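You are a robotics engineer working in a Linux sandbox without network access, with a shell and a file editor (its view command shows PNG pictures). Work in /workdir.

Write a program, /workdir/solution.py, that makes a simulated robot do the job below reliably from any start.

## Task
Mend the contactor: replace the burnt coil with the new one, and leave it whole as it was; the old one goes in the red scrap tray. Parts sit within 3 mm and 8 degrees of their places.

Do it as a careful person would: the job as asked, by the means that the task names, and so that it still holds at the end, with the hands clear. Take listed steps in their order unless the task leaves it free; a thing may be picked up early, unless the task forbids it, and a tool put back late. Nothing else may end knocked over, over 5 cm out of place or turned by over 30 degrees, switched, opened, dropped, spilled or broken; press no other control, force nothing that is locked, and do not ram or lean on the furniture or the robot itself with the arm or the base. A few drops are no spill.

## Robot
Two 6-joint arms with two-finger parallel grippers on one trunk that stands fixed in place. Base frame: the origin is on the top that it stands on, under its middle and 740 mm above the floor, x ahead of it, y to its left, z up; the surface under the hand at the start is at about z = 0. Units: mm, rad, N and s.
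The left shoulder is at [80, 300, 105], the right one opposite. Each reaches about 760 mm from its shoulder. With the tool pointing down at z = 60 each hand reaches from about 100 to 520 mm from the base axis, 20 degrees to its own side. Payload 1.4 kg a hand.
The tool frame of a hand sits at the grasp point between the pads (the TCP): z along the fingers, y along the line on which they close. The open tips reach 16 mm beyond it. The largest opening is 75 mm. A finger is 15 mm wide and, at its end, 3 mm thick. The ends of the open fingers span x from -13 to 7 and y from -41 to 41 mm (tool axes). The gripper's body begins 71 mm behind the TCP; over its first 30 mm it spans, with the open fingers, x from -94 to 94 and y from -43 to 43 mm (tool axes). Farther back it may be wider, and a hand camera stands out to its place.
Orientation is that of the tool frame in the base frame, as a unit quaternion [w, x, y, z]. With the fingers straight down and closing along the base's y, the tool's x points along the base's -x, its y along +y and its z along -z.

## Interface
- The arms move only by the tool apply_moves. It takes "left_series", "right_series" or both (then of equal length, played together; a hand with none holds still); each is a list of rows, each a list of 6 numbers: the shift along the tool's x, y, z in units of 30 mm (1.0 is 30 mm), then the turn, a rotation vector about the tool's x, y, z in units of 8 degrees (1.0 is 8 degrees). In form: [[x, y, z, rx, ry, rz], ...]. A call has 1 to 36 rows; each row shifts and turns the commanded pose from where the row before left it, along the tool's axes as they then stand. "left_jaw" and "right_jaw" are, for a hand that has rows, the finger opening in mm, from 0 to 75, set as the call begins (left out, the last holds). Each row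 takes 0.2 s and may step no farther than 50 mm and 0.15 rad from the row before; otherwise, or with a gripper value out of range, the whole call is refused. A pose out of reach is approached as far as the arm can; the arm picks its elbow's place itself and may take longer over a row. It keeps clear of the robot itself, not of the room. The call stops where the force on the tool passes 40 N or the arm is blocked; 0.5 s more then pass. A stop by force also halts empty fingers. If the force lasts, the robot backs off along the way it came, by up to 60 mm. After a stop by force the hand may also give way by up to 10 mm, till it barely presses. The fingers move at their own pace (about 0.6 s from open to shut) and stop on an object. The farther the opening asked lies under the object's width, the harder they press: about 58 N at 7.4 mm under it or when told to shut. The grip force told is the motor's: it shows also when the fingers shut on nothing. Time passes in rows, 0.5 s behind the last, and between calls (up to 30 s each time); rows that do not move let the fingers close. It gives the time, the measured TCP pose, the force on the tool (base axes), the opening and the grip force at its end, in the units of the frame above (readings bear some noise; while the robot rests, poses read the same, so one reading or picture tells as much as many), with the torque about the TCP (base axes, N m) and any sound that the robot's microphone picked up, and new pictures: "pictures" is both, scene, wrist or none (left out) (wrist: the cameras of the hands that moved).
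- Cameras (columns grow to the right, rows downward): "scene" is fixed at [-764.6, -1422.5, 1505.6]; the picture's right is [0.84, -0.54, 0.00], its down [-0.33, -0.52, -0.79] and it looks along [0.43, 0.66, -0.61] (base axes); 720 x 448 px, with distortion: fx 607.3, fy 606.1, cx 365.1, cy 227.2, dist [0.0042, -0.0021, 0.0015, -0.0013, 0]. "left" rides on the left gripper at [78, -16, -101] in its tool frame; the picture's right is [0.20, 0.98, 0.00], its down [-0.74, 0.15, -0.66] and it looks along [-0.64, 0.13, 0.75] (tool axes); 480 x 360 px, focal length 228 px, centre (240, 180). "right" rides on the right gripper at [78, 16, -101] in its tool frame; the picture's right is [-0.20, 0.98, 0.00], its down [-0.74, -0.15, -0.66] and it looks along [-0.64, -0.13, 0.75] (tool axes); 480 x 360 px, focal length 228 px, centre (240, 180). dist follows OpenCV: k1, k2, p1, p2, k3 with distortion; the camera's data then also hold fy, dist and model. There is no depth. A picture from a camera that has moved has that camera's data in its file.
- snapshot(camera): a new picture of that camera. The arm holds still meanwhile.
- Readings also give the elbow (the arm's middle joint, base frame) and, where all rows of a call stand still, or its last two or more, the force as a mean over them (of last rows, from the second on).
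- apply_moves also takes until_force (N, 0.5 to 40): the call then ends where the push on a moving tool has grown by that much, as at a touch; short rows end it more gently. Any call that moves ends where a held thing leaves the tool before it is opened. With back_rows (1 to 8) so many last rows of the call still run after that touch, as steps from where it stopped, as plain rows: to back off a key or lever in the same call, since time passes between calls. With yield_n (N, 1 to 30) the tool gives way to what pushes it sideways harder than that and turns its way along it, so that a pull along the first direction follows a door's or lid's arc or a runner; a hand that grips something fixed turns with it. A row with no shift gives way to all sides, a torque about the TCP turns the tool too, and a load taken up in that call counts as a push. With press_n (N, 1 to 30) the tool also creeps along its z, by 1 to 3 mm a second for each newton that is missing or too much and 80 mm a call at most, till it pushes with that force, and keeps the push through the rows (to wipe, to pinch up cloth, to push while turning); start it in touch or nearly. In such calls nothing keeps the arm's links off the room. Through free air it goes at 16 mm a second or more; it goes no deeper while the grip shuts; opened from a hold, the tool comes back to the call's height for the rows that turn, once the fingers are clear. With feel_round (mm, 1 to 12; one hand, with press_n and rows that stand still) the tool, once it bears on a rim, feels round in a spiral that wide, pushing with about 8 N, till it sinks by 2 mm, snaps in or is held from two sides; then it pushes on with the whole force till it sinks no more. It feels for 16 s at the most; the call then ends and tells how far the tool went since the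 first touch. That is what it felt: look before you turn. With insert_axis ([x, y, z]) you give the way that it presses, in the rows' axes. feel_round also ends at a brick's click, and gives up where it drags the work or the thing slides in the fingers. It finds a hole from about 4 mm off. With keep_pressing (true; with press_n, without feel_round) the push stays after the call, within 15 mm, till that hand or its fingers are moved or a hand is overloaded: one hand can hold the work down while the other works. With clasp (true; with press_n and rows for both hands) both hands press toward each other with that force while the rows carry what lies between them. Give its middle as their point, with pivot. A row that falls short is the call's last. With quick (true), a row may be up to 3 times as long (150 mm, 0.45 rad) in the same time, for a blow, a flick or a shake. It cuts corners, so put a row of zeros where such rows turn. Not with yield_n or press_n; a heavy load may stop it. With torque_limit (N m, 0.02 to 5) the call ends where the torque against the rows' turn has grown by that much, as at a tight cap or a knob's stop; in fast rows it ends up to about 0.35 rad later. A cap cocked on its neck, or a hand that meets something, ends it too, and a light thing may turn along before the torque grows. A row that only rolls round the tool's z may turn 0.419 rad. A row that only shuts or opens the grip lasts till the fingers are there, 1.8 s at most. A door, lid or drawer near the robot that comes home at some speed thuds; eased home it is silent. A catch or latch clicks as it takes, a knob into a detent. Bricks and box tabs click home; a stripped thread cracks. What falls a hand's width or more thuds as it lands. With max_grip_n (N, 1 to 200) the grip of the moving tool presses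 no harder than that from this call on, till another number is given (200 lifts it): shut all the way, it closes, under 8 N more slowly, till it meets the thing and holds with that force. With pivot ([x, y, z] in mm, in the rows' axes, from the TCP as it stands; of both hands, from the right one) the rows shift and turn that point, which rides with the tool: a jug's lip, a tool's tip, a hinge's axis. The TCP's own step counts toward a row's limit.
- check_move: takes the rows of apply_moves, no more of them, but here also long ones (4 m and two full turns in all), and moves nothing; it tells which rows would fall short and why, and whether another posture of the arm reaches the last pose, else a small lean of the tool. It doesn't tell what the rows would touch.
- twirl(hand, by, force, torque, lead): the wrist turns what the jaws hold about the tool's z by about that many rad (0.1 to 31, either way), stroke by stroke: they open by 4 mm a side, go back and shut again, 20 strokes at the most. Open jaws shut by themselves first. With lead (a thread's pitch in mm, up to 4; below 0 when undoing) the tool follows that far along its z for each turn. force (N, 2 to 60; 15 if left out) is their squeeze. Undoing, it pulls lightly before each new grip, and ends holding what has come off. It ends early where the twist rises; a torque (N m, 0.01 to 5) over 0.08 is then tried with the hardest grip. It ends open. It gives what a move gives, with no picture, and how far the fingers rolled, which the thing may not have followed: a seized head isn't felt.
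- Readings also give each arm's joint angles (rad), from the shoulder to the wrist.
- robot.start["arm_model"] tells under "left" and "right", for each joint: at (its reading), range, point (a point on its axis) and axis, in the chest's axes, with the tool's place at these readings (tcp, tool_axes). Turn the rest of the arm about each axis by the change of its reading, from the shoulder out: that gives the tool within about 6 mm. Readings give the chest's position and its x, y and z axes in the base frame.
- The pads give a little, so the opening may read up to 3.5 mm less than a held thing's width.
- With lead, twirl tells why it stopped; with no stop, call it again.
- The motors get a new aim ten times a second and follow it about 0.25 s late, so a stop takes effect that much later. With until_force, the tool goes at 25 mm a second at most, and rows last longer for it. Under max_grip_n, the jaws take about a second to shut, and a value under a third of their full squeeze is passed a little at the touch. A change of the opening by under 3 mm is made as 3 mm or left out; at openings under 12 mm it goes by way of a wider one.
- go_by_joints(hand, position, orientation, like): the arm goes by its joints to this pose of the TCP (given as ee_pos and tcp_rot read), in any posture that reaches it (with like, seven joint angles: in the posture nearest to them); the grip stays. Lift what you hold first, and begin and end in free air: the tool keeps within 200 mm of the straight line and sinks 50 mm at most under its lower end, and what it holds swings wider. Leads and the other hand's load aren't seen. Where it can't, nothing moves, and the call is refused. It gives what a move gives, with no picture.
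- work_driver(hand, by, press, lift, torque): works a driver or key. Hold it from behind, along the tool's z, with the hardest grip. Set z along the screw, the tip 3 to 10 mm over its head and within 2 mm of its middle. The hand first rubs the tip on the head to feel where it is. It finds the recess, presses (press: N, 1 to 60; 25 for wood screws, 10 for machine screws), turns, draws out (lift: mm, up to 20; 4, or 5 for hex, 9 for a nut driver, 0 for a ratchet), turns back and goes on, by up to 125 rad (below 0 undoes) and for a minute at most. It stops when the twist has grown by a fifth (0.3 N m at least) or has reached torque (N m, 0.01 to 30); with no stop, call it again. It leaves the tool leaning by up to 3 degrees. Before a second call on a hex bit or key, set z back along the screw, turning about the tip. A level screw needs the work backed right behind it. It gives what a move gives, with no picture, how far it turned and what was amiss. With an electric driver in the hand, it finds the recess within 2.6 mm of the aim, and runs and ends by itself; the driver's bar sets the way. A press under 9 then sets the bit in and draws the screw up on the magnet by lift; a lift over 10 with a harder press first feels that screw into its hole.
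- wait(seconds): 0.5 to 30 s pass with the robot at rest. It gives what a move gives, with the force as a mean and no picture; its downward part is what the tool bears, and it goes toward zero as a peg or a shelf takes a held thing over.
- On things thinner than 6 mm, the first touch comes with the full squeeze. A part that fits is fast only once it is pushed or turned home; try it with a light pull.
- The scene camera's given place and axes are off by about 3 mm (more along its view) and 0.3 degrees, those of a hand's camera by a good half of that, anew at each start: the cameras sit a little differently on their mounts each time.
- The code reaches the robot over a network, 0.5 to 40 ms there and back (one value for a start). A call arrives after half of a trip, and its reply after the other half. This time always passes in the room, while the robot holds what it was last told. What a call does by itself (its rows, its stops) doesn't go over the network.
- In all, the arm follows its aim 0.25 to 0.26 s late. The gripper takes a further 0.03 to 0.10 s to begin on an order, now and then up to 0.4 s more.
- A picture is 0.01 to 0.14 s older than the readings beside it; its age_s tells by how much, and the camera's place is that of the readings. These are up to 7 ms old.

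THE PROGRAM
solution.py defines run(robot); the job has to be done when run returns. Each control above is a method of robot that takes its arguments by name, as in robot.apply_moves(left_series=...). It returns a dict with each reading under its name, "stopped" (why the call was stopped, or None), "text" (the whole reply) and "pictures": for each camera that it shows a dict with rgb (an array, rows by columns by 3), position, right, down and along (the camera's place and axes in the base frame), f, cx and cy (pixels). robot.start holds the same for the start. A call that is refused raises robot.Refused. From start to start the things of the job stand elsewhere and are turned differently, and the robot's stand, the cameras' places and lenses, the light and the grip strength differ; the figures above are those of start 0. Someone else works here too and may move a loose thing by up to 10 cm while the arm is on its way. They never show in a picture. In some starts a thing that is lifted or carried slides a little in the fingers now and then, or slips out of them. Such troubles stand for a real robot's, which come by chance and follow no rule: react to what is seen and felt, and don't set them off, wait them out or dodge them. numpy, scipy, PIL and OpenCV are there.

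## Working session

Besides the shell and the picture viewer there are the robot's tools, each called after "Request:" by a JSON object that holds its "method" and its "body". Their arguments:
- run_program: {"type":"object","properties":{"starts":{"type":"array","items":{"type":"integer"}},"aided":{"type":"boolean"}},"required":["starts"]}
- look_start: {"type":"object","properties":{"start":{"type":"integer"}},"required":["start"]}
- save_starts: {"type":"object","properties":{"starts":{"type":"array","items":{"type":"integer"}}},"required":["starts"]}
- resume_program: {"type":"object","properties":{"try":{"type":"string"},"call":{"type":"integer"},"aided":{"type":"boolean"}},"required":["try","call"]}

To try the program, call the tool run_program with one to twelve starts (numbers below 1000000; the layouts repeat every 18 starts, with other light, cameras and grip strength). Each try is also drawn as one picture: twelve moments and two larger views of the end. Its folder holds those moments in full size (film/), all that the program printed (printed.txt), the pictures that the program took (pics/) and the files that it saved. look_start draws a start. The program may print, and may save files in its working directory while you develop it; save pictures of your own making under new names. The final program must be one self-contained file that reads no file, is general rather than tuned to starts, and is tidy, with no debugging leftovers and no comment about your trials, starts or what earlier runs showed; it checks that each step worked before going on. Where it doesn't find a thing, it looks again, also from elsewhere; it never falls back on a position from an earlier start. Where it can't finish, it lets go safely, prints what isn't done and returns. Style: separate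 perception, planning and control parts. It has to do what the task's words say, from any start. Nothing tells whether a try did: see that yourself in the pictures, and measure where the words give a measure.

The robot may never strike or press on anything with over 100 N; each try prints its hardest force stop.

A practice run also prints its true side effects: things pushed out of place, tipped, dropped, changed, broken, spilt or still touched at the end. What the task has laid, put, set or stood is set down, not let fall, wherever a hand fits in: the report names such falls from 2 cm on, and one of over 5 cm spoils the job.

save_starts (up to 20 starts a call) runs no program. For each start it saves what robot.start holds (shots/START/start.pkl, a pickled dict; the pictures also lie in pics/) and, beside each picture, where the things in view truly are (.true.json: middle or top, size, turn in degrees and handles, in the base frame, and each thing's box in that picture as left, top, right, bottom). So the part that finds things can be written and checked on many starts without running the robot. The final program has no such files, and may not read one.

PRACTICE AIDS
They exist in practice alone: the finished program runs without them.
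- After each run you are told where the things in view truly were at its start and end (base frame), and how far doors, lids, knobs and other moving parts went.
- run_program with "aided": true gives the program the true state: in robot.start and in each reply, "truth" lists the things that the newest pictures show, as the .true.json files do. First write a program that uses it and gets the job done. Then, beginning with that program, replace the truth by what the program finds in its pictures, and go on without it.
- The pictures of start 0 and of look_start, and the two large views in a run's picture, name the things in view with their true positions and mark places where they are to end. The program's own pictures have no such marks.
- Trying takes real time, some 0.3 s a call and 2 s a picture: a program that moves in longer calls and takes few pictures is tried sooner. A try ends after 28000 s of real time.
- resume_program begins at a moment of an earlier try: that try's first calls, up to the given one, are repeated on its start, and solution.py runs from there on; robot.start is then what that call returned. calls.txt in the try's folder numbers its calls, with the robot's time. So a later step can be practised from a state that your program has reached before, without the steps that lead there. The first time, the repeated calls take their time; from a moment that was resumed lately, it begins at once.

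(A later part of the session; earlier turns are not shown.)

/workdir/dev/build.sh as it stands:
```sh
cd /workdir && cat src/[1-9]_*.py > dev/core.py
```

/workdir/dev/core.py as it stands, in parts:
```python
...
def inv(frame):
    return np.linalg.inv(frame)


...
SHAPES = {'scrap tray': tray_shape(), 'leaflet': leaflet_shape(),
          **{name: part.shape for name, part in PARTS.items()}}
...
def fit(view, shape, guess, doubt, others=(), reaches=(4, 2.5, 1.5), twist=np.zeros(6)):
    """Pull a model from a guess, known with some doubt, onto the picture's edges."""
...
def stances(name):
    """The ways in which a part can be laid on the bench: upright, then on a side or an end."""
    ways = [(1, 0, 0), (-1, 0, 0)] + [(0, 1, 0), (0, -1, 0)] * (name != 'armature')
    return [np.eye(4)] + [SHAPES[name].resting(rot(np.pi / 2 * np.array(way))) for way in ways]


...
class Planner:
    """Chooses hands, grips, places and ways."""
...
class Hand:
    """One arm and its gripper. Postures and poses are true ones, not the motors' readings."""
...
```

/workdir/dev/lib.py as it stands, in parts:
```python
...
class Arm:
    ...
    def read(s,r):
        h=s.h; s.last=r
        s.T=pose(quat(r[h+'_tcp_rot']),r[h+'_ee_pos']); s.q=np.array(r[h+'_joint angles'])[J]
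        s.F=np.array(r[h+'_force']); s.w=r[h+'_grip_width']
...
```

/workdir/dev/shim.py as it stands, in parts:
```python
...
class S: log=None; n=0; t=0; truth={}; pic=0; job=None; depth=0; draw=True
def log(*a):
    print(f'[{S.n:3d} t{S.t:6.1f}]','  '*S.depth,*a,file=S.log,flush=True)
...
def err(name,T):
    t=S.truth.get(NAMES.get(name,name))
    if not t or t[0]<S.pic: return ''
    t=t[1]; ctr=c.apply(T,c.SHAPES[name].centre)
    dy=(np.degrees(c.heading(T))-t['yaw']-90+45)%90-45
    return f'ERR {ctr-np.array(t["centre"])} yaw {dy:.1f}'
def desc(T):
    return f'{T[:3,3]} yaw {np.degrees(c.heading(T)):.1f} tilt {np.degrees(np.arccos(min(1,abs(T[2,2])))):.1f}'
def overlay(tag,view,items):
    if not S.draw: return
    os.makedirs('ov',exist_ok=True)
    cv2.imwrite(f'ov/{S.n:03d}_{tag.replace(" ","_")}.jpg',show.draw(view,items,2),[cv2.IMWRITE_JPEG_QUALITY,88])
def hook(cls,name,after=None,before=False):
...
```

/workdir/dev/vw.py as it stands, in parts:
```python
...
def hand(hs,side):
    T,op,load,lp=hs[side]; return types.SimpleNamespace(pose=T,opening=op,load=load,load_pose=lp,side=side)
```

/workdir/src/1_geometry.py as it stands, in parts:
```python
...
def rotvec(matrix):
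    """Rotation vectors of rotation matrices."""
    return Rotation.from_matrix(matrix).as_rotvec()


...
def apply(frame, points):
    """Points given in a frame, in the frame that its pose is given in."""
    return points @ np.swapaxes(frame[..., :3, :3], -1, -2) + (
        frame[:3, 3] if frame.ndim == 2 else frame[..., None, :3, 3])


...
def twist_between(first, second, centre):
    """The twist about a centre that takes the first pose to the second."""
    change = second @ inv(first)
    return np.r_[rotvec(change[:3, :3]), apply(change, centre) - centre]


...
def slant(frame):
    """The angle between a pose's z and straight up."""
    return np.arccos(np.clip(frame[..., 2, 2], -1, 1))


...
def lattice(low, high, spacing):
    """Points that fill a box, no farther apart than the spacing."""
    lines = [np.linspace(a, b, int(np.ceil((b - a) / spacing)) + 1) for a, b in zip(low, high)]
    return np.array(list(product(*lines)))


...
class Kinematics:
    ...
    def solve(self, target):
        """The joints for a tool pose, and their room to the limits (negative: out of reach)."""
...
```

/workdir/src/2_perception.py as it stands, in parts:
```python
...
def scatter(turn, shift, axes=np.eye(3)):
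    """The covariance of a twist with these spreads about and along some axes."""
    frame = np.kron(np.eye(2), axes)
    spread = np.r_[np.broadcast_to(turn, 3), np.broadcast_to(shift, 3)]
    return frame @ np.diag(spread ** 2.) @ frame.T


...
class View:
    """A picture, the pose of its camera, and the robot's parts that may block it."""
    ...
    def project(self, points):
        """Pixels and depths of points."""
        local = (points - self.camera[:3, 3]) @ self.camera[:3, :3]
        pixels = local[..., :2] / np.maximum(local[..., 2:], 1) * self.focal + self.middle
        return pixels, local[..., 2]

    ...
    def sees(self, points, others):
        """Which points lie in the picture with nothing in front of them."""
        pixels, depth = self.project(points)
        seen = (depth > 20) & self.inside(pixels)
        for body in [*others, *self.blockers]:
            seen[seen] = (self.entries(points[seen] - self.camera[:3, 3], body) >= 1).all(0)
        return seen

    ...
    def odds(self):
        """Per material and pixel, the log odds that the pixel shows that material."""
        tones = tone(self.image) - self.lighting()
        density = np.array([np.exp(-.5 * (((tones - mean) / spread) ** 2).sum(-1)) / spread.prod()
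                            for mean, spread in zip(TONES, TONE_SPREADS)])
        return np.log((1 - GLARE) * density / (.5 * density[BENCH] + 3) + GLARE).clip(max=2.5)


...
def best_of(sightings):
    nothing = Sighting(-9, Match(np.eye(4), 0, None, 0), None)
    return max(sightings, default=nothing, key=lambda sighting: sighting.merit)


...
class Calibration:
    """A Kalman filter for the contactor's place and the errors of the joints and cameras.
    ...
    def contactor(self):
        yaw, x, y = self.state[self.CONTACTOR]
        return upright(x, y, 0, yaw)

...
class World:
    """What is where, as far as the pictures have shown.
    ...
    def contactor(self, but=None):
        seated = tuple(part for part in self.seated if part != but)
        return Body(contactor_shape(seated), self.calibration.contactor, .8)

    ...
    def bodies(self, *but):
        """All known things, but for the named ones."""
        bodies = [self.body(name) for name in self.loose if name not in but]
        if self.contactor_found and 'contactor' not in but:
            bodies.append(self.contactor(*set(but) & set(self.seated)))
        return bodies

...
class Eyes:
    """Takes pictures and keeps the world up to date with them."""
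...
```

```bash
cd /workdir; cat src/4_control.py
```

```text
# =============================================================================
# Control
# =============================================================================

class Hand:
    """One arm and its gripper. Postures and poses are true ones, not the motors' readings."""

    FRICTION = np.radians([.26, .5, .5, .4, .4, .38])   # how far a command has to lead its joint
    LANDING = np.radians(.12)                           # how far off a joint comes to rest
    WEIGHTS = np.array([45, 45, 45, 1, 1, .4])          # what counts in a pose's error

    def __init__(self, robot, side, calibration):
        self.robot, self.side, self.calibration = robot, side, calibration
        self.arm = Kinematics(robot.start, side)
        self.heard = ''
        self._read(robot.start)
        self.mount = inv(self.arm.tool(self.reading)) @ reported_camera(robot.start['pictures'][side])
        self.command, self.friction, self.sag = self.reading.copy(), self.FRICTION.copy(), np.zeros(6)
        self.load, self.load_pose, self.load_width = None, None, 0

    def _read(self, reply):
        self.reading = np.array(reply[f'{self.side}_joint angles'])[JOINTS]
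        self.opening = reply[f'{self.side}_grip_width']
        self.squeeze = reply[f'{self.side}_finger_force']
        self.force = np.array(reply[f'{self.side}_force'])
        self.heard += str(reply.get('heard') or '')

    @property
    def joints(self):
        return self.reading + self.calibration.joint_errors(self.side)

    @property
    def pose(self):
        return self.arm.tool(self.joints)

    @property
    def held_pose(self):
        return self.pose @ self.load_pose

    @property
    def slipped(self):
        """Whether the part that it took has left the fingers."""
        return self.load is not None and self.opening < self.load_width - 5

    def bodies(self, slack, joints=None):
        """The arm, the gripper and what it holds, as they are or in another posture."""
        joints = self.joints if joints is None else joints
        tool = self.arm.tool(joints)
        bodies = [Body(self.arm.links(joints), slack=slack),
                  Body(gripper_shape(round(self.opening)), tool, slack)]
        if self.load is not None:
            bodies.append(Body(SHAPES[self.load], tool @ self.load_pose, slack + 1))
        return bodies

    # ---- talking to the robot

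    def _rows(self, commands):
        tools = self.arm.tool(np.array([self.command, *commands]))
        steps = inv(tools[:-1]) @ tools[1:]
        return np.c_[steps[:, :3, 3] / 30, rotvec(steps[:, :3, :3]) / np.radians(8)].tolist()

    def _paced(self, commands, pace):
        """Commands respaced into rows of at most pace mm, which start and end gently."""
        commands = np.array([self.command, *commands])
        rows = np.array(self._rows(commands[1:]))
        effort = np.maximum(np.linalg.norm(rows[:, :3], axis=1) * 30 / pace,
                            np.linalg.norm(rows[:, 3:], axis=1) * 1.3)
        marks = np.r_[0, np.cumsum(effort + 1e-9)]
        count = int(marks[-1]) + 3
        speeds = np.minimum(1, np.minimum(np.arange(count), np.arange(count)[::-1]) / 3 + 1 / 3)
        at = np.cumsum(speeds) / speeds.sum() * marks[-1]
        return np.transpose([np.interp(at, marks, joint) for joint in commands.T])

    def _send(self, commands, **options):
        """Play commands, row by row. Tells whether they ran to their end."""
        commands = np.array([*commands, commands[-1]])
        for first in range(0, len(commands), 36):
            batch, before = commands[first:first + 36], self.reading
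            try:
                reply = self.robot.apply_moves(**{f'{self.side}_series': self._rows(batch)}, **options)
            except self.robot.Refused as refusal:
                raise Trouble(f'a move was refused: {refusal}') from refusal
            self._read(reply)
            self.calibration.loosen(self.side, np.abs(self.reading - before))
            short = 'out of reach' in reply['text']
            if not (reply['stopped'] or short):
                self.command = batch[-1]
            elif 'on the row' in str(reply['stopped']):
                way = between(np.array([self.command, *batch]), 8)
                apart = self.arm.tool(way)[:, :3, 3] - self.arm.tool(self.reading)[:3, 3]
                self.command = way[np.linalg.norm(apart, axis=1).argmin()]
            else:
                self.command = self.reading.copy()
            if self.slipped:
                raise Trouble(f'the {self.load} slipped out of the fingers')
            if short:
                raise Trouble(f'the {self.side} arm cannot go where it should')
            if reply['stopped']:
                return False
        return True

    def can_follow(self, path):
        """Whether the robot finds nothing in the way of its arm along a path."""
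        commands = path[np.linspace(0, len(path) - 1, min(len(path), 30)).astype(int)]
        rows = self._rows(commands - self.calibration.joint_errors(self.side))
        return 'would fall short' not in self.robot.check_move(**{f'{self.side}_series': rows})['text']

    # ---- moving through free air

    def follow(self, path, pace=28, **options):
        """Follow a path, leading each joint by its friction. Tells whether nothing stopped it."""
        path = np.array([self.reading, *path - self.calibration.joint_errors(self.side)])
        leads = [np.zeros(6)]
        for step in np.diff(path, axis=0):
            leads.append(np.clip(leads[-1] + 5 * step / self.friction, -1, 1))
        commands = path[1:] + self.sag + leads[1:] * self.friction
        if not self._send(self._paced(commands, pace), **options):
            return False
        turned = np.abs(self.reading - path[0])
        error = (path[-1] - self.reading).clip(-.01, .01) * (np.abs(leads[-1]) > .95) * (turned > .003)
        self.sag += error * np.where(turned.max() > .15, .55, .3)
        self.friction = np.clip(self.friction + .12 * error * leads[-1],
                                .6 * self.FRICTION, 1.8 * self.FRICTION)
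        return True

    def line(self, target):
        """The postures on the straight way to a tool pose."""
        start = self.pose
        twist = twist_between(start, target, start[:3, 3])
        count = int(np.linalg.norm(twist[3:]) / 2 + np.linalg.norm(twist[:3]) / .02) + 1
        path, room = self.arm.solve(np.array(
            [twisted(start, twist * i / count, start[:3, 3]) for i in range(1, count + 1)]))
        if room.min() < 0:
            raise Trouble(f'the {self.side} arm does not reach there')
        return path

    def error(self, target):
        """The weighted twist to a tool pose, about the held part's foot or the grasp point."""
        point = (self.pose if self.load is None else self.held_pose)[:3, 3]
        return twist_between(self.pose, target, point) * self.WEIGHTS, point

    def miss(self, target):
        return np.linalg.norm(self.error(target)[0])

    def nudge(self, target):
        """Make a small correction with few joints, as each one that moves lands a little off."""
        (error, point), (_, points, axes) = self.error(target), self.arm.chain(self.joints)
        effects = (np.c_[axes, np.cross(axes, point - points)] * self.WEIGHTS).T
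        choices = []
        for used in list(product((0, 1), repeat=6))[1:]:
            step = np.linalg.lstsq(effects * used, error, rcond=1e-6)[0]
            cost = np.sum((effects @ step - error) ** 2) + np.sum((self.LANDING * effects * used) ** 2)
            choices.append((cost, step))
        step = min(choices, key=lambda choice: choice[0])[1]
        step = np.sign(step) * np.maximum(np.abs(step), 1.3 * self.LANDING) * (np.abs(step) > 1e-4)
        self.follow(self.joints + step[None], 6)

    def go(self, target, tolerance=2., pace=14):
        """Go straight to a tool pose, and correct till the readings agree."""
        for _ in range(4):
            if self.miss(target) < tolerance:
                break
            if self.miss(target) < 4:
                self.nudge(target)
            elif not self.follow(self.line(target), pace):
                raise Trouble(f'the {self.side} hand met something')

    def rise(self, tool, height, stride=200):
        """Draw back from a tool pose as far toward a height as the arm can, stride by stride."""
        start = np.linalg.norm(self.pose[:3, 3] - tool[:3, 3])
        while height > start and self.arm.solve(backed(tool, height))[1] < .02:
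            height -= 5
        for back in np.linspace(start, height, int(np.ceil(max(0, height - start) / stride)) + 1)[1:]:
            self.go(backed(tool, back), 3 if stride < 50 else 6, 8 if stride < 50 else 14)

    # ---- moving in touch

    def feel_down(self, target):
        """Go down to a tool pose, ready to stop at a touch. Tells whether the way was free."""
        return (any(self.follow(self.line(target), 5, until_force=force) for force in (6, 9))
                or self.pose[2, 3] < target[2, 3] + 4)

    def shift(self, *offsets, pace=5):
        """Move the command through some offsets from where it is, whether or not the hand follows."""
        tool = self.arm.tool(self.command)
        commands, room = self.arm.solve(np.array([upright(*offset) @ tool for offset in offsets]))
        if room.min() < 0:
            raise Trouble(f'the {self.side} arm does not reach there')
        return self._send(self._paced(commands, pace))

    def bear_down(self, lag=5, most=25):
        """Sink till the hand stays behind its command: what it holds then rests on something."""
        height = self.pose[2, 3]
        for sunk in range(4, most + lag + 4, 4):
            self.shift((0, 0, -4))
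            if sunk - (height - self.pose[2, 3]) >= lag:
                return True
        return False

    def wiggle(self, radius):
        """Circle the command, out to a radius and back, so that a part finds its way in."""
        share = np.linspace(0, 1, 37)[1:]
        reach = radius * np.minimum(1, 2.5 * np.minimum(share, 1 - share))
        self.shift(*np.c_[reach * np.cos(19 * share), reach * np.sin(19 * share), 0 * share], pace=4)

    def relax(self):
        """Stop pushing, and stay there."""
        self._send(self._paced([self.reading + self.sag], 6))

    # ---- the fingers

    def set_jaw(self, opening):
        self._send([self.command] * 3, **{f'{self.side}_jaw': float(opening)})

    def grasp(self, name, frame, width):
        """Close on a part at a pose, which that centres and squares between the pads."""
        self.set_jaw(width - 10)
        if abs(self.opening - width + 1) > 3.5 or self.squeeze < 8:
            raise Trouble(f'the fingers did not close on the {name}')
        held = inv(self.pose) @ frame
        across = held[:3, np.abs(held[1, :3]).argmax()]
        square = np.r_[np.cross(across * np.sign(across[1]), (0, 1, 0)), 0, -held[1, 3], 0]
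        self.load, self.load_width = name, self.opening
        self.load_pose = twisted(held, square, np.array([0, held[1, 3], 0]))

    def release(self):
        """Open the fingers. Gives the pose in which the part was left."""
        self.relax()
        frame, self.load = self.held_pose, None
        self.set_jaw(jaw_gap(self.load_width + 1))
        return frame
```

```bash
cd /workdir; cat src/5_job.py
```

```text
# =============================================================================
# The job
# =============================================================================

class Job:
    """Takes the contactor apart and puts it together again, checking each step.

    What comes next is always worked out from where things are, so it can go on after a trouble."""

    MOST_STEPS, MOST_TROUBLES = 70, 16

    def __init__(self, robot):
        self.robot, self.world = robot, World()
        self.hands = {side: Hand(robot, side, self.world.calibration) for side in HANDS}
        self.eyes = Eyes(robot, self.world, self.hands)
        self.planner = Planner(self.world, self.hands)
        self.handled = None     # the loose part that fingers are round, and may have pushed
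        self.stuck = False      # whether the hands have stayed where a trouble stopped them
        self.unchecked = False  # whether a trouble may have shifted something in the contactor

    # ---- getting about

    def travel(self, hand, goal):
        if np.abs(goal - hand.joints).max() > .04:
            if not hand.follow(self.planner.route(hand, goal), 16 if hand.load else 28):
                raise Trouble(f'the {hand.side} hand met something')

    def carry(self, hand, frame):
        """Bring the held part to a pose."""
        goal, room = hand.arm.solve(frame @ inv(hand.load_pose))
        if room < 0:
            raise Trouble(f'the {hand.side} arm does not reach there')
        self.travel(hand, goal)

    def park(self, but=None):
        for hand in self.hands.values():
            if hand is not but:
                self.travel(hand, self.planner.rest(hand))

    def feasible(self, hand, *tools):
        """Whether the robot can take a hand through some tool poses, its other arm parked."""
        self.park(but=hand)
        goals = hand.arm.solve(np.array(tools))[0]
        try:
            legs = [self.planner.route(hand, goals[0])[::4]]
            for start, goal in zip(goals, goals[1:]):
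                far = np.abs(goal - start).max() > .6
                legs.append(self.planner.route(hand, goal, start)[4::4] if far else [goal])
        except Trouble:
            return False
        return hand.can_follow(np.vstack(legs))

    # ---- finding things

    def survey(self):
        """Find the leaflet, the contactor, the tray and the new coil."""
        eyes, pictures = self.eyes, self.robot.start['pictures']
        for name in ('scrap tray', 'new coil'):
            self.world.lose(name, upright(270))
        eyes.find_leaflet([eyes.view(name, picture) for name, picture in pictures.items()])
        for inward in (.9, .3, 1.3):
            for hand in self.hands.values():
                self.travel(hand, self.planner.lookout(hand, inward))
            pictures = {name: self.robot.snapshot(camera=name)['pictures'][name] for name in pictures}
            views = [eyes.view(name, picture) for name, picture in pictures.items()]
            if 'leaflet' not in self.world.loose:
                eyes.find_leaflet(views)
            if eyes.find_contactor(views):
                break
        else:
            raise Trouble('the contactor is nowhere to be seen')
        views = [eyes.view(name, picture) for name, picture in pictures.items()]
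        eyes.find_leaflet(views)
        for name in list(self.world.lost):
            eyes.find_standing(name, views, self.world.calibration.contactor[:3, 3], 420)

    def look_round(self, point, skip):
        """Views of a point from two places, and that of the scene camera."""
        views = []
        for hand, joints in self.planner.viewpoints(point)[skip:skip + 6]:
            if len(views) < 2 and self.feasible(hand, hand.arm.tool(joints)):
                self.travel(hand, joints)
                views.append(self.eyes.view(hand.side))
        return views + [self.eyes.view('scene')]

    def hunt(self, name):
        """Look for a lost thing: round where it was last, then all over the bench."""
        last = self.world.lost[name][:3, 3]
        points = [np.array([x, y, 0]) for x, y in product((90, 330), (-380, -130, 130, 380))]
        points.sort(key=lambda point: np.linalg.norm(point - last))
        for point, skip in [(last, 0), (last, 2), *((point, 0) for point in points)]:
            views = self.look_round(point, skip)
            find = self.eyes.find_fallen if name in PARTS else self.eyes.find_standing
            if find(name, views, point, 220):
                return
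        raise Trouble(f'the {name} is nowhere to be seen')

    def look_at(self, hand, name, view=None):
        """See where a thing is now. Tells by how much that is off where it was taken to be."""
        before, view = self.world.pose(name), view or self.eyes.view(hand.side)
        if name in self.world.seated and not view.anchored:
            raise Trouble('the contactor does not show where it should')
        if not (self.eyes.sits if name in self.world.seated else self.eyes.find_again)(name, view):
            self.world.lose(name, before)
            raise Trouble(f'the {name} does not show where it should')
        twist = twist_between(before, self.world.pose(name), before[:3, 3])
        return np.linalg.norm(twist * (60, 60, 60, 1, 1, 1))

    # ---- taking a part

    def approach(self, name, place):
        """Bring the best hand, open, over a part, wherever that is by then. Gives the plan."""
        for _ in range(5):
            frame, source = self.world.pose(name), self.world.place_of(name)
            for plan in self.planner.transfers(name, place)[:16]:
                hand, tools = plan.hand, []
                for where, at in ((source, frame), (plan.place, plan.target)):
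                    height = self.planner.hover(name, at, plan.grip, where)
                    tools += [backed(at @ plan.grip.pose, back) for back in (height, 0, height)]
                if self.feasible(hand, *tools):
                    break
            else:
                raise Trouble(f'no hand can take the {name} to the {place}')
            if abs(hand.opening - jaw_gap(plan.grip.width)) > 3:
                hand.set_jaw(jaw_gap(plan.grip.width))
            self.travel(hand, hand.arm.solve(tools[0])[0])
            astray = self.world.astray(name)
            if self.look_at(hand, name) < (9 if astray else 20) and self.world.astray(name) == astray:
                return plan
        raise Trouble(f'the {name} does not stay in one place')

    def take(self, name, place):
        """Pick a part up, ready for its way to a place. Gives the plan."""
        plan = self.approach(name, place)
        hand, source = plan.hand, self.world.place_of(name)

        def tool(back=0):
            return backed(self.world.pose(name) @ plan.grip.pose, back)

        clear = open_height(name, self.world.pose(name), tool())
        hand.go(tool(min(clear, hand.pose[2, 3] - tool()[2, 3])), 3)
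        self.handled = name if name in self.world.loose else None
        for back in (clear - 18, 0) if self.world.astray(name) else (0,):
            if not hand.feel_down(tool(back)):
                raise Trouble(f'the fingers met something on their way round the {name}')
            view = self.eyes.view(hand.side)
            if self.handled:
                self.eyes.refine(name, view)
            hand.go(tool(back), 1.6)
        frame, start = self.world.pose(name), tool()
        lift = self.planner.lift(name, frame, source)
        hand.grasp(name, frame, plan.grip.width)
        if name == 'cover' and source == 'contactor':
            self.unsnap(hand)
        self.handled = None
        self.world.forget(name)
        hand.rise(start, lift, 200 if source == 'bench' else 25)
        return plan

    def unsnap(self, hand):
        """Pull the cover up, harder and harder, till its catches let go."""
        height, hand.heard = hand.pose[2, 3], ''
        for _ in range(18):
            hand.shift((0, 0, 4))
            if 'pop' in hand.heard or hand.pose[2, 3] > height + 10:
                return
            if hand.force[2] < -34:
                break
        hand.release()
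        raise Trouble('the cover does not come off')

    # ---- putting a part down

    def put_down(self, hand, target, place):
        """Set the held part down on the bench or in the tray, and see that it stands there."""
        name, lift = hand.load, self.planner.lift(hand.load, target, place)
        for _ in range(3):
            self.carry(hand, raised(target, lift))
            view = self.eyes.view(hand.side)
            seen = self.eyes.measure_held(hand, view)
            if place == 'bench':
                self.check_spot(view, name, target)
                break
            target = inv(self.world.pose(place)) @ target
            moved = self.look_at(hand, place, view)
            target = self.world.pose(place) @ target
            if moved < 25:
                break
        tool = target @ inv(hand.load_pose)
        hand.go(raised(tool, min(lift, max(20, hand.pose[2, 3] - tool[2, 3]))), 4)
        hand.feel_down(raised(tool, 3))
        if not hand.bear_down() or hand.pose[2, 3] > tool[2, 3] + (10 if seen else 28):
            self.world.shunned.append(target[:3, 3])
            raise Trouble(f'the {name} did not come to rest on the {place}')
        self.world.put(name, settled(name, hand.release(), target))
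        self.handled = name
        hand.rise(hand.pose, max(lift, open_height(name, target, hand.pose)))
        self.look_at(hand, name)
        self.handled = None

    def check_spot(self, view, name, target):
        """See that nothing has been moved to where a part is to be set down."""
        if len(self.world.shunned) < 4 and not self.eyes.bare(view, name, target):
            self.world.shunned.append(target[:3, 3])
            views = [view, self.eyes.view('scene')]
            for other, frame in list(self.world.loose.items()):
                if other != 'leaflet' and not self.world.astray(other):
                    self.eyes.find_standing(other, views, frame[:3, 3], 130, least=3.9)
            raise Trouble(f'the place for the {name} is not free')

    def line_up(self, hand, turn, height, tolerance):
        """Bring the held part over its seat, by what the camera shows of both."""
        for _ in range(7):
            view = self.eyes.view(hand.side)
            if not self.eyes.measure_held(hand, view):
                raise Trouble(f'the {hand.load} does not show in the fingers')
            if not view.anchored and tolerance < 2:
                raise Trouble(f'the seat of the {hand.load} does not show')
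            now = hand.held_pose[2, 3] - self.world.seat(hand.load)[2, 3]
            goal = raised(self.world.seat(hand.load) @ turn, np.clip(now, height - 1.5, height + 3))
            goal = goal @ inv(hand.load_pose)
            if hand.miss(goal) < tolerance:
                return
            if hand.miss(goal) < 4:
                hand.nudge(goal)
            else:
                hand.go(goal, 3)
            tolerance *= 1.1

    def gap(self, hand):
        """How high the held part is over its seat."""
        self.eyes.measure_held(hand, self.eyes.view(hand.side))
        return hand.held_pose[2, 3] - self.world.seat(hand.load)[2, 3]

    def fit_in(self, hand, target):
        """Seat the held part in the contactor, and see that it sits there."""
        name = hand.load
        turn, gates = inv(self.world.seat(name)) @ target, PARTS[name].gates
        turn = upright(yaw=np.pi * (turn[0, 0] < 0))
        self.carry(hand, raised(self.world.seat(name) @ turn, gates[0] + 3))
        hand.heard = ''
        for attempt in range(4):
            for gate, below in zip(gates, (*gates[1:], 2)):
                if attempt == 0 or below < self.gap(hand) + 2:
                    self.line_up(hand, turn, gate, 2.5 if gate == gates[0] else .9)
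                    frame = raised(self.world.seat(name) @ turn, below)
                    if not hand.feel_down(frame @ inv(hand.load_pose)):
                        break
            if self.settle(hand) and (name != 'cover' or self.snap(hand)):
                break
            hand.relax()
        else:
            raise Trouble(f'the {name} does not go into its seat')
        frame = hand.release()
        self.world.seated += (name,)
        hand.rise(hand.pose, open_height(name, frame, hand.pose))
        self.look_at(hand, name)

    def settle(self, hand):
        """Press the held part lightly toward its seat, wiggling if it hangs. Tells if it got there."""
        allowed = 3.4 if hand.load == 'cover' else 2.8
        for radius in (4, 7, 0):
            hand.bear_down()
            if self.gap(hand) < allowed:
                return True
            if radius:
                hand.wiggle(radius)
                hand.relax()
        return False

    def snap(self, hand):
        """Press the cover down, harder and harder. Tells whether its catches took."""
        for _ in range(18):
            taken = 'snap' in hand.heard or 'click' in hand.heard
            hand.shift((0, 0, -4))
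            if taken or hand.force[2] > 33:
                break
        return 'snap' in hand.heard or 'click' in hand.heard

    def bring(self, name, place):
        plan = self.take(name, place)
        if plan.place == 'contactor':
            self.fit_in(plan.hand, plan.target)
        else:
            self.put_down(plan.hand, plan.target, plan.place)

    # ---- after a trouble

    def back_off(self, hand):
        """Take stock of what a hand holds, and draw it up out of whatever it is in."""
        if hand.slipped:
            self.world.lose(hand.load, hand.held_pose)
            hand.load = None
        hand.relax()
        if hand.load:
            self.world.forget(hand.load)
            hand.rise(hand.pose, self.planner.escape(hand), 25)
        else:
            if hand.squeeze > 5:
                hand.set_jaw(jaw_gap(hand.opening))
            hand.rise(hand.pose, 160 - hand.pose[2, 3])

    def unload(self, hand):
        """Put what a hand holds on the bench, to take it afresh from there."""
        self.eyes.measure_held(hand, self.eyes.view(hand.side))
        for plan in self.planner.unloadings(hand)[:8]:
            tool = plan.target @ plan.grip.pose
            if self.feasible(hand, raised(tool, 30), tool):
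                return self.put_down(hand, plan.target, 'bench')
        raise Trouble(f'there is no place for the {hand.load}')

    def recover(self):
        if self.handled in self.world.loose:
            self.world.lose(self.handled, self.world.loose[self.handled])
        self.handled = None
        for hand in self.hands.values():
            self.back_off(hand)
        self.stuck = False

    # ---- the whole

    def steps_left(self):
        """The parts that still have to be brought somewhere, in order, each with its place."""
        seated, steps = self.world.seated, []
        if 'burnt coil' in seated:
            steps, seated = [(name, 'bench') for name in seated[:0:-1]], ()
        if not self.world.in_tray('burnt coil'):
            steps.append(('burnt coil', 'scrap tray'))
        return steps + [(name, 'contactor') for name in MENDED[len(seated):]]

    def advance(self):
        """Do what comes next. Tells whether anything was left to do."""
        world = self.world
        laden = [hand for hand in self.hands.values() if hand.load]
        strays = [name for name in world.loose if world.astray(name)
                  and not (name == 'burnt coil' and world.in_tray(name))]
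        if self.stuck:
            self.recover()
        elif not world.contactor_found:
            self.survey()
        elif laden:
            self.unload(laden[0])
        elif world.lost:
            self.hunt(next(iter(world.lost)))
        elif strays:
            self.bring(max(strays, key=lambda name: world.pose(name)[2, 3]), 'bench')
        elif self.unchecked and 'new coil' in world.seated:
            self.approach(world.seated[-1], 'bench')
            self.unchecked = False
        elif self.steps_left():
            self.unchecked = False
            self.bring(*self.steps_left()[0])
        else:
            self.park()
            return False
        return True

    def work(self):
        """Do the job. Tells whether it is done."""
        troubles = 0
        for _ in range(self.MOST_STEPS):
            try:
                if not self.advance():
                    return True
            except Trouble as trouble:
                print(f'Trouble: {trouble}.')
                troubles += 1
                self.stuck = self.unchecked = True
                self.planner.whim = min(troubles - 1, 4)
                if troubles == self.MOST_TROUBLES:
                    break
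        return False

    def let_go(self):
        """Leave off: set down what is held, at worst right where it is, and take the hands away."""
        with suppress(Trouble):
            self.recover()
        for hand in self.hands.values():
            with suppress(Trouble):
                if hand.load:
                    self.unload(hand)
            with suppress(Trouble):
                if hand.load:
                    hand.feel_down(raised(hand.pose, -SHAPES[hand.load].levels(hand.held_pose)[0]))
                    hand.bear_down()
                    hand.release()
            with suppress(Trouble):
                self.back_off(hand)
                self.travel(hand, self.planner.rest(hand))


def run(robot):
    job = Job(robot)
    if job.work():
        print('Done: the new coil is in, the contactor is whole, the burnt coil is in the scrap tray.')
    else:
        job.let_go()
        print('Not done:', '; '.join(f'{name} to the {place}' for name, place in job.steps_left()))
```

```bash
cd /workdir; cat solution.py; echo ------; cat dev/shim.py; echo ------; cat dev/hooks.py; echo ------; cat dev/vw.py; echo -----; cat dev/lg; echo ----; cat dev/ov.py; ls runs
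```

```text
import sys; sys.path.insert(0,'/workdir/dev')
from shim import run
------
"""development wrapper: logs calls, estimates against the truth, and overlays"""
import sys,time,pickle,traceback,os,functools
sys.path.insert(0,'/workdir/dev')
import numpy as np, cv2
import core as c, show
np.set_printoptions(precision=2,suppress=True,linewidth=200)
NAMES={'cover':'contactor cover','armature':'steel armature','scrap tray':'red scrap tray','leaflet':'contactor leaflet'}
class S: log=None; n=0; t=0; truth={}; pic=0; job=None; depth=0; draw=True
def log(*a):
    print(f'[{S.n:3d} t{S.t:6.1f}]','  '*S.depth,*a,file=S.log,flush=True)
def save_state():
    j=S.job
    if j is None: return
    os.makedirs('st',exist_ok=True)
    pickle.dump((j.world,{k:{a:b for a,b in vars(h).items() if a!='robot'} for k,h in j.hands.items()}),open(f'st/{S.n}.pkl','wb'))
def load_job(robot,run,n):
    S.log=open('log.txt','w'); install(); S.n=n; robot=Robot(robot)
    world,hands=pickle.load(open(f'/workdir/runs/{run}/st/{n}.pkl','rb'))
    j=c.Job.__new__(c.Job); j.robot,j.world,j.hands=robot,world,{}
    for k,d in hands.items():
        h=c.Hand.__new__(c.Hand); vars(h).update(d); h.robot=robot; j.hands[k]=h
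    j.eyes=c.Eyes(robot,world,j.hands); j.planner=c.Planner(world,j.hands); S.job=j
    return j
class Robot:
    def __init__(s,r):
        s.r=r; s.start=r.start; s.Refused=r.Refused; s.note(r.start)
    def note(s,rep):
        if 'time' in rep: S.t=rep['time']
        for t in rep.get('truth') or []:
            if 'centre' in t: S.truth[t['name']]=(S.n,t)
    def __getattr__(s,name):
        f=getattr(s.r,name)
        def g(**k):
            save_state(); S.n+=1
            try: rep=f(**k)
            except s.r.Refused as e:
                log('REFUSED',name,e); raise
            s.note(rep)
            if name=='apply_moves':
                h='left' if 'left_series' in k else 'right'; rows=np.array(k[h+'_series'])
                opts={a:b for a,b in k.items() if 'series' not in a}
                log(f'move {h} {len(rows)}r d={rows[:,:3].sum(0)*30} {opts or ""} -> {np.array(rep[h+"_ee_pos"])} F{np.array(rep[h+"_force"])} w{rep[h+"_grip_width"]} g{rep[h+"_finger_force"]}',
                    ('HEARD '+str(rep['heard'])) if rep.get('heard') else '', ('STOP '+str(rep['stopped'])) if rep['stopped'] else '', 'REACH' if 'out of reach' in rep['text'] else '')
            elif name=='check_move':
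                if 'short' in rep['text']: log('check',rep['text'][:300])
            elif name=='snapshot':
                cam=k['camera']; S.pic=S.n
                log('snapshot',cam)
            else: log(name,k,rep.get('text','')[:200])
            return rep
        return g
def err(name,T):
    t=S.truth.get(NAMES.get(name,name))
    if not t or t[0]<S.pic: return ''
    t=t[1]; ctr=c.apply(T,c.SHAPES[name].centre)
    dy=(np.degrees(c.heading(T))-t['yaw']-90+45)%90-45
    return f'ERR {ctr-np.array(t["centre"])} yaw {dy:.1f}'
def desc(T):
    return f'{T[:3,3]} yaw {np.degrees(c.heading(T)):.1f} tilt {np.degrees(np.arccos(min(1,abs(T[2,2])))):.1f}'
def overlay(tag,view,items):
    if not S.draw: return
    os.makedirs('ov',exist_ok=True)
    cv2.imwrite(f'ov/{S.n:03d}_{tag.replace(" ","_")}.jpg',show.draw(view,items,2),[cv2.IMWRITE_JPEG_QUALITY,88])
def hook(cls,name,after=None,before=False):
    f=getattr(cls,name)
    @functools.wraps(f)
    def g(self,*a,**k):
        if before:
            log('>',name,*[x for x in a if isinstance(x,(str,int,float))],*[x.side for x in a if isinstance(x,c.Hand)]); S.depth+=1
        try: r=f(self,*a,**k)
        except c.Trouble as e:
            if before and not getattr(e,'logged',0): log('TROUBLE',repr(e)); e.logged=1
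            raise
        finally:
            if before: S.depth-=1
        if after: after(self,r,*a,**k)
        return r
    setattr(cls,name,g)
def install():
    exec(open('/workdir/dev/hooks.py').read(),globals())
def run(robot):
    S.log=open('log.txt','w'); install(); t0=time.process_time()
    try: c.run(Robot(robot))
    except Exception:
        tb=traceback.format_exc(); log(tb); print(tb.strip().split('\n')[-1])
    print(f'calls {S.n} time {S.t:.0f} cpu {time.process_time()-t0:.0f}')
------
for _n in [n for n,v in vars(c.Job).items() if callable(v) and not n.startswith('_') and n not in('travel_to',)]:
    hook(c.Job,_n,before=True)
for _n in ('go','feel_down','bear_down','grasp','release'):
    if hasattr(c.Hand,_n): hook(c.Hand,_n,before=True)
_track=c.track
def track(view,shape,guess,doubt,others=(),*a,**k):
    m=_track(view,shape,guess,doubt,others,*a,**k); S.last=(view,shape,guess,m,others); return m
c.track=track
_upd=c.Calibration.update
def upd(self,J,tw,info):
    r=_upd(self,J,tw,info); S.upd=(tw,r); return r
c.Calibration.update=upd
def a_view(self,view,name,picture=None):
    w=self.world
    if w.contactor_found:
        b=w.contactor(); m=c.fit(view,b.shape,b.pose,c.scatter(.001,.1),w.bodies('contactor'),(1.5,))
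        tw,ok=getattr(S,'upd',None) or (np.zeros(6),None); S.upd=None
        log(f'view {name} anchored={view.anchored} q={m.quality:.2f} n={m.support:.0f} innov {np.degrees(tw[:3])} {tw[3:]} {ok} C={desc(b.pose)}')
        overlay('view_'+name,view,[(b.shape,b.pose,w.bodies('contactor'))])
hook(c.Eyes,'view',a_view)
_locate=c.locate
def locate(views,shape,middle,radius,stances,others=(),*a,**k):
    s=_locate(views,shape,middle,radius,stances,others,*a,**k)
    name=([n for n,v in c.SHAPES.items() if v is shape]+['contactor'])[0]
    if s is None: log('locate',name,radius,'None')
    else:
        log(f'locate {name} r{radius} merit {s.merit:.1f} score {s.score:.2f} q {s.match.quality:.2f} n {s.match.support:.0f} {desc(s.match.pose)}',err(name,s.match.pose) if name in c.SHAPES else '')
        overlay('loc_'+name,s.view,[(shape,s.match.pose,others)])
    return s
c.locate=locate
def a_held(self,q,hand,view,*a,**k):
    view,shape,guess,m,others=S.last; tw=c.twist_between(guess,m.pose,c.apply(guess,shape.centre))
    rel=c.inv(self.world.calibration.contactor)@m.pose
    log(f'held {hand.load} q {m.quality:.2f} n {m.support:.0f} change {np.degrees(tw[:3])} {tw[3:]} rel {rel[:3,3]} {np.degrees(c.rotvec(rel[:3,:3]))}',err(hand.load,m.pose))
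    overlay('held_'+hand.load,view,[(shape,m.pose,others)])
hook(c.Eyes,'measure_held',a_held)
def a_seated(self,r,name,view,*a,**k):
    view,shape,guess,m,others=S.last; rel=c.inv(guess)@m.pose
    log(f'seated {name} q {m.quality:.2f} n {m.support:.0f} rel {rel[:3,3]} {np.degrees(c.rotvec(rel[:3,:3]))}',err(name,m.pose))
    overlay('seated_'+name,view,[(shape,m.pose,others)])
hook(c.Eyes,'measure_seated',a_seated)
def a_tr(self,plans,name,place,*a,**k):
    for p in plans[:2]:
        log(f'plan {name}->{place} cost {p.cost:.1f} {p.hand.side} w{p.width} grip-tilt {np.degrees(np.arccos(-p.grip[2,2])):.0f} final={p.final} target {desc(p.target)}')
hook(c.Planner,'transfers',a_tr)
S.moves=[]
_send=c.Hand._send
def send(self,commands,**o):
    r0,c0=self.reading.copy(),self.command.copy()
    try: return _send(self,commands,**o)
    finally:
        S.moves.append(dict(n=S.n,side=self.side,r0=r0,c0=c0,cmds=np.array(commands),c1=self.command.copy(),r1=self.reading.copy(),opt=o,load=self.load,fr=getattr(self,'friction',np.zeros((2,6))).copy()))
        pickle.dump(S.moves,open('moves.pkl','wb'))
c.Hand._send=send
def a_init(self,r,*a): S.job=self
hook(c.Job,'__init__',a_init)
for _n in ('nudge','wiggle'): hook(c.Hand,_n,before=True)
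_View=c.View.__init__
def vinit(self,picture,camera,blockers,*a):
    _View(self,picture,camera,blockers,*a); self.picture=picture
c.View.__init__=vinit
def keep_view(self,view,name,picture=None):
    os.makedirs('vw',exist_ok=True)
    pic={k:v for k,v in view.picture.items() if k!='rgb'}; pic['png']=cv2.imencode('.png',np.asarray(view.picture['rgb']))[1]
    pickle.dump(dict(pic=pic,camera=view.camera,blockers=[(np.array(b.shape.planes),b.shape.materials,b.pose,b.slack,[n for n,v in c.SHAPES.items() if v is b.shape]) for b in view.blockers],doubt=view.doubt,anchored=view.anchored,world=self.world,
        truth={k:t for k,(n,t) in S.truth.items() if n>=S.pic},hands={k:(h.pose,h.opening,h.load,h.load_pose) for k,h in self.hands.items()}),open(f'vw/{S.n:03d}_{name}.pkl','wb'))
hook(c.Eyes,'view',keep_view)
------
"""load saved views"""
import sys,pickle,glob,types; sys.path.insert(0,'/workdir/dev')
import numpy as np, cv2, core as c
NAMES={'cover':'contactor cover','armature':'steel armature','scrap tray':'red scrap tray','leaflet':'contactor leaflet'}
def load(f):
    d=pickle.load(open(f,'rb')); pic=dict(d['pic']); pic['rgb']=cv2.imdecode(pic.pop('png'),1)
    bl=[]
    for planes,mats,T,slack,names in d['blockers']:
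        sh=c.SHAPES[names[0]] if names else types.SimpleNamespace(planes=planes,materials=mats)
        bl.append(c.Body(sh,T,slack))
    v=c.View(pic,d['camera'],bl,d['doubt']); v.anchored=d['anchored']; v.side=f.split('_')[-1][:-4]
    w=d['world']
    for k,val in vars(c.World()).items():
        if not hasattr(w,k): setattr(w,k,val)
    return v,w,d['hands'],d['truth']
def hand(hs,side):
    T,op,load,lp=hs[side]; return types.SimpleNamespace(pose=T,opening=op,load=load,load_pose=lp,side=side)
-----
#!/bin/sh
# lg run from to : log lines between two call numbers
d=$(ls -d /workdir/runs/$1* | head -1)
awk -v a=$2 -v b=$3 '/^\[/{n=substr($0,2,index($0," t")-2)+0} n>=a&&n<=b' $d/log.txt | grep -v -E "snapshot|^ *(File|~|\^|try:|self\.|return)|> (go|nudge|travel|park|look_at)" | sed -E 's/ +/ /g; s/ t ?[0-9.]+\]/]/; s/ C=.*//; s/anchored=/a=/; s/ \{.until_force.: ([0-9]+)\}/ uf\1/' | cut -c1-${4:-200}
----
import sys,glob,cv2,numpy as np
# usage: ov.py run pattern [pattern...] [-cN] [-kSCALE]
run=sys.argv[1]; cols=2; k=1; pats=[]
for a in sys.argv[2:]:
    if a.startswith('-c'): cols=int(a[2:])
    elif a.startswith('-k'): k=float(a[2:])
    else: pats.append(a)
d=glob.glob(f'/workdir/runs/{run}*')[0] if not run.startswith('/') else run
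fs=[f for p in pats for f in sorted(glob.glob(f'{d}/ov/{p}*'))]
ims=[]
for f in fs:
    im=cv2.imread(f); im=cv2.resize(im,(int(960*k),int(720*k)),interpolation=cv2.INTER_AREA)
    cv2.putText(im,f.split('/')[-1][:-4],(5,18),0,.55,(255,255,255),2); ims.append(im)
while len(ims)%cols: ims.append(ims[0]*0)
cv2.imwrite('/tmp/v.png',np.vstack([np.hstack(ims[i:i+cols]) for i in range(0,len(ims),cols)]))
print(len(fs))
002_start3
003_start3
004_start3
005_start3
006_start3
007_start1
007_start10
007_start14
007_start16
007_start4
007_start7
010_start3
011_start3
012_start20
012_start3
013_start0
013_start3
013_start4
013_start8
014_start0
014_start1
014_start10
014_start11
014_start12
014_start2
014_start4
014_start5
014_start6
014_start7
014_start8
014_start9
015_start6
016_start6
017_start6
018_start12
018_start7
```

```bash
cd /workdir; cat > dev/hooks.py <<'EOF'
for _n in [n for n,v in vars(c.Job).items() if callable(v) and not n.startswith('_') and n not in('steps_left','advance','work')]:
    hook(c.Job,_n,before=True)
for _n in ('go','feel_down','bear_down','grasp','release','rise'):
    if hasattr(c.Hand,_n): hook(c.Hand,_n,before=True)
_track=c.track
def track(view,shape,guess,doubt,others=(),*a,**k):
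    m=_track(view,shape,guess,doubt,others,*a,**k); S.last=(view,shape,guess,m,others); return m
c.track=track
_upd=c.Calibration.update
def upd(self,J,tw,match):
    noise=c.inv(match.information+c.inv(c.scatter(1,300)))*2+c.scatter(.0008,.12)
    mah=tw@np.linalg.solve(J@self.covariance@J.T+noise,tw)
    r=_upd(self,J,tw,match); S.upd=(tw,f'{r} mah {mah:.0f}/{300*match.quality**3+match.support/20:.0f} q0={match.quality:.2f}'); return r
c.Calibration.update=upd
def a_view(self,view,name,picture=None):
    w=self.world
    if w.contactor_found:
        b=w.contactor(); m=c.fit(view,b.shape,b.pose,c.scatter(.001,.1),w.bodies('contactor'),(1.5,))
        tw,ok=getattr(S,'upd',None) or (np.zeros(6),None); S.upd=None
        log(f'view {name} anchored={view.anchored} q={m.quality:.2f} n={m.support:.0f} innov {np.degrees(tw[:3])} {tw[3:]} {ok} C={desc(b.pose)}')
        overlay('view_'+name,view,[(b.shape,b.pose,w.bodies('contactor'))])
hook(c.Eyes,'view',a_view)
_locate=c.locate
def locate(views,shape,middle,radius,stances,others=(),*a,**k):
    t0=time.process_time()
    ss=_locate(views,shape,middle,radius,stances,others,*a,**k)
    name=([n for n,v in c.SHAPES.items() if v is shape]+['contactor'])[0]
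    if not ss: log('locate',name,radius,'None')
    else:
        s=c.best_of(ss)
        log(f'locate {name} r{radius} merit {s.merit:.1f} score {s.score:.2f} q {s.match.quality:.2f} n {s.match.support:.0f} {desc(s.match.pose)}',err(name,s.match.pose) if name in c.SHAPES else '',f'{time.process_time()-t0:.1f}s')
        overlay(f'loc_{name}_{radius}_{stances[0][2,3]:.0f}',s.view,[(shape,s.match.pose,others)])
    return ss
c.locate=locate
_held=c.Eyes.measure_held
def measure_held(self,hand,view):
    before=hand.held_pose; r=_held(self,hand,view); shape=c.SHAPES[hand.load]
    _,_,_,m,others=S.last; T=hand.held_pose; tw=c.twist_between(before,T,c.apply(before,shape.centre))
    rel=c.inv(self.world.calibration.contactor)@T
    log(f'held {hand.load} {r} q {m.quality:.2f} n {m.support:.0f} change {np.degrees(tw[:3])} {tw[3:]} rel {rel[:3,3]} {np.degrees(c.rotvec(rel[:3,:3]))}',err(hand.load,T))
    keep=view.blockers; view.blockers=[b for b in keep if b.shape is not shape]
    overlay('held_'+hand.load,view,[(shape,T,others)]); view.blockers=keep
    return r
c.Eyes.measure_held=measure_held
def a_seated(self,r,name,view,*a,**k):
    view,shape,guess,m,others=S.last; rel=c.inv(guess)@m.pose
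    log(f'sits {name} {r} q {m.quality:.2f} n {m.support:.0f} rel {rel[:3,3]} {np.degrees(c.rotvec(rel[:3,:3]))}',err(name,m.pose))
    overlay('seated_'+name,view,[(shape,m.pose,others)])
hook(c.Eyes,'sits',a_seated)
def a_refine(self,r,name,view):
    view,shape,guess,m,others=S.last; rel=c.inv(guess)@m.pose
    log(f'refine {name} q {m.quality:.2f} n {m.support:.0f} rel {rel[:3,3]} {np.degrees(c.rotvec(rel[:3,:3]))}',err(name,m.pose))
    overlay('refine_'+name,view,[(shape,m.pose,others)])
hook(c.Eyes,'refine',a_refine)
def a_bare(self,r,view,name,frame):
    shape=c.SHAPES[name]
    points=c.apply(frame,c.lattice(shape.low-15,shape.high+15,7))*(1,1,0)
    pixels=view.project(points[view.sees(points,self.world.bodies())])[0]
    column,row=pixels.round().astype(int).T
    log(f'bare {r} {(view.odds[c.BENCH,row,column]<-1.8).sum()}/{len(pixels)} of {len(points)}')
hook(c.Eyes,'bare',a_bare)
def _plans(label):
    def wrap(f):
        def g(self,*a):
            t0=time.process_time(); plans=f(self,*a)
            log(f'{label} {[x for x in a if isinstance(x,str)]} {len(plans)} plans {time.process_time()-t0:.1f}s')
            for p in plans[:2]:
                log(f'  plan cost {p.cost:.1f} {p.hand.side} w{p.grip.width:.0f} grip-tilt {np.degrees(np.pi-c.slant(p.grip.pose)):.0f} {p.place} target {desc(p.target)}')
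            return plans
        return g
    return wrap
c.Planner.transfers=_plans('transfers')(c.Planner.transfers)
c.Planner.unloadings=_plans('unloadings')(c.Planner.unloadings)
def a_feas(self,r,*a):
    if not r: log('NOT feasible')
hook(c.Job,'feasible',a_feas)
S.moves=[]
_send=c.Hand._send
def send(self,commands,**o):
    r0,c0=self.reading.copy(),self.command.copy()
    try: return _send(self,commands,**o)
    finally:
        S.moves.append(dict(n=S.n,side=self.side,r0=r0,c0=c0,cmds=np.array(commands),c1=self.command.copy(),r1=self.reading.copy(),opt=o,load=self.load,fr=getattr(self,'friction',np.zeros((2,6))).copy()))
        pickle.dump(S.moves,open('moves.pkl','wb'))
c.Hand._send=send
def a_init(self,r,*a): S.job=self
hook(c.Job,'__init__',a_init)
for _n in ('nudge','wiggle'): hook(c.Hand,_n,before=True)
_View=c.View.__init__
def vinit(self,picture,camera,blockers,*a):
    _View(self,picture,camera,blockers,*a); self.picture=picture
c.View.__init__=vinit
def keep_view(self,view,name,picture=None):
    os.makedirs('vw',exist_ok=True)
    pic={k:v for k,v in view.picture.items() if k!='rgb'}; pic['png']=cv2.imencode('.png',np.asarray(view.picture['rgb']))[1]
    pickle.dump(dict(pic=pic,camera=view.camera,blockers=[(np.array(b.shape.planes),b.shape.materials,b.pose,b.slack,[n for n,v in c.SHAPES.items() if v is b.shape]) for b in view.blockers],doubt=view.doubt,anchored=view.anchored,world=self.world,
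        truth={k:t for k,(n,t) in S.truth.items() if n>=S.pic},hands={k:(h.pose,h.opening,h.load,h.load_pose) for k,h in self.hands.items()}),open(f'vw/{S.n:03d}_{name}.pkl','wb'))
hook(c.Eyes,'view',keep_view)
EOF
python - <<'EOF'
import re
s=open('/workdir/dev/shim.py').read()
s=s.replace("""pickle.dump((j.world,{k:{a:b for a,b in vars(h).items() if a!='robot'} for k,h in j.hands.items()}),open(f'st/{S.n}.pkl','wb'))""",
"""pickle.dump((j.world,{k:{a:b for a,b in vars(h).items() if a!='robot'} for k,h in j.hands.items()}),open(f'st/{S.n}.pkl','wb'))""")
s=s.replace("""j.planner=c.Planner(world,j.hands); S.job=j""","""j.planner=c.Planner(world,j.hands); S.job=j
    j.handled,j.stuck,j.unchecked=None,False,False
    for k,val in vars(c.World()).items():
        if not hasattr(world,k): setattr(world,k,val)""")
open('/workdir/dev/shim.py','w').write(s)
EOF
sh dev/build.sh; ls runs/014_start12/vw | head -80 | tr '\n' ' '; ls runs/015_start6 runs/015_start6/pics runs/016_start6/pics runs/017_start6/pics; cat dev/show.py
```

```text
000_left.pkl 000_right.pkl 000_scene.pkl 005_left.pkl 005_right.pkl 005_scene.pkl 009_right.pkl 011_right.pkl 025_right.pkl 033_right.pkl 037_right.pkl 039_right.pkl 044_right.pkl 051_right.pkl 055_right.pkl 057_right.pkl 062_right.pkl 069_right.pkl 077_right.pkl 080_right.pkl 085_right.pkl 086_right.pkl runs/015_start6:
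calls.txt
film
film.png
pics
printed.txt
solution.py

runs/015_start6/pics:
039_scene.json
039_scene.png
040_left.json
040_left.png

runs/016_start6/pics:
041_scene.json
041_scene.png
042_left.json
042_left.png

runs/017_start6/pics:
041_scene.json
041_scene.png
042_left.json
042_left.png
import cv2,numpy as np
import core as c
def draw(view,items,k=2,g=.85):
    im=cv2.resize(view.image[:,:,::-1].clip(0,255),None,fx=k,fy=k,interpolation=cv2.INTER_CUBIC).clip(0,255); im=(255*(im/255.)**g).astype(np.uint8)
    for shape,T,others in items:
        P,nor,w,m=c.edge_points(view,shape,T,others)
        if not len(P): continue
        u=view.project(P)[0]; off,st=c.edge_evidence(view,u,nor,m,1.5); q=(st*np.exp(-.5*(off/.7)**2)).max(1)
        for p,a,b in zip(u,q,w): cv2.circle(im,tuple(((p+.5)*k*8-4).astype(int)),8,(255,255,0) if b<1 else (0,255,0) if a>.4 else (255,0,255),-1,cv2.LINE_AA,3)
    return im
def sheet(ims,cols,out='/tmp/v.png'):
    ims=list(ims)
    while len(ims)%cols: ims.append(ims[0]*0)
    cv2.imwrite(out,np.vstack([np.hstack(ims[i:i+cols]) for i in range(0,len(ims),cols)]))
```

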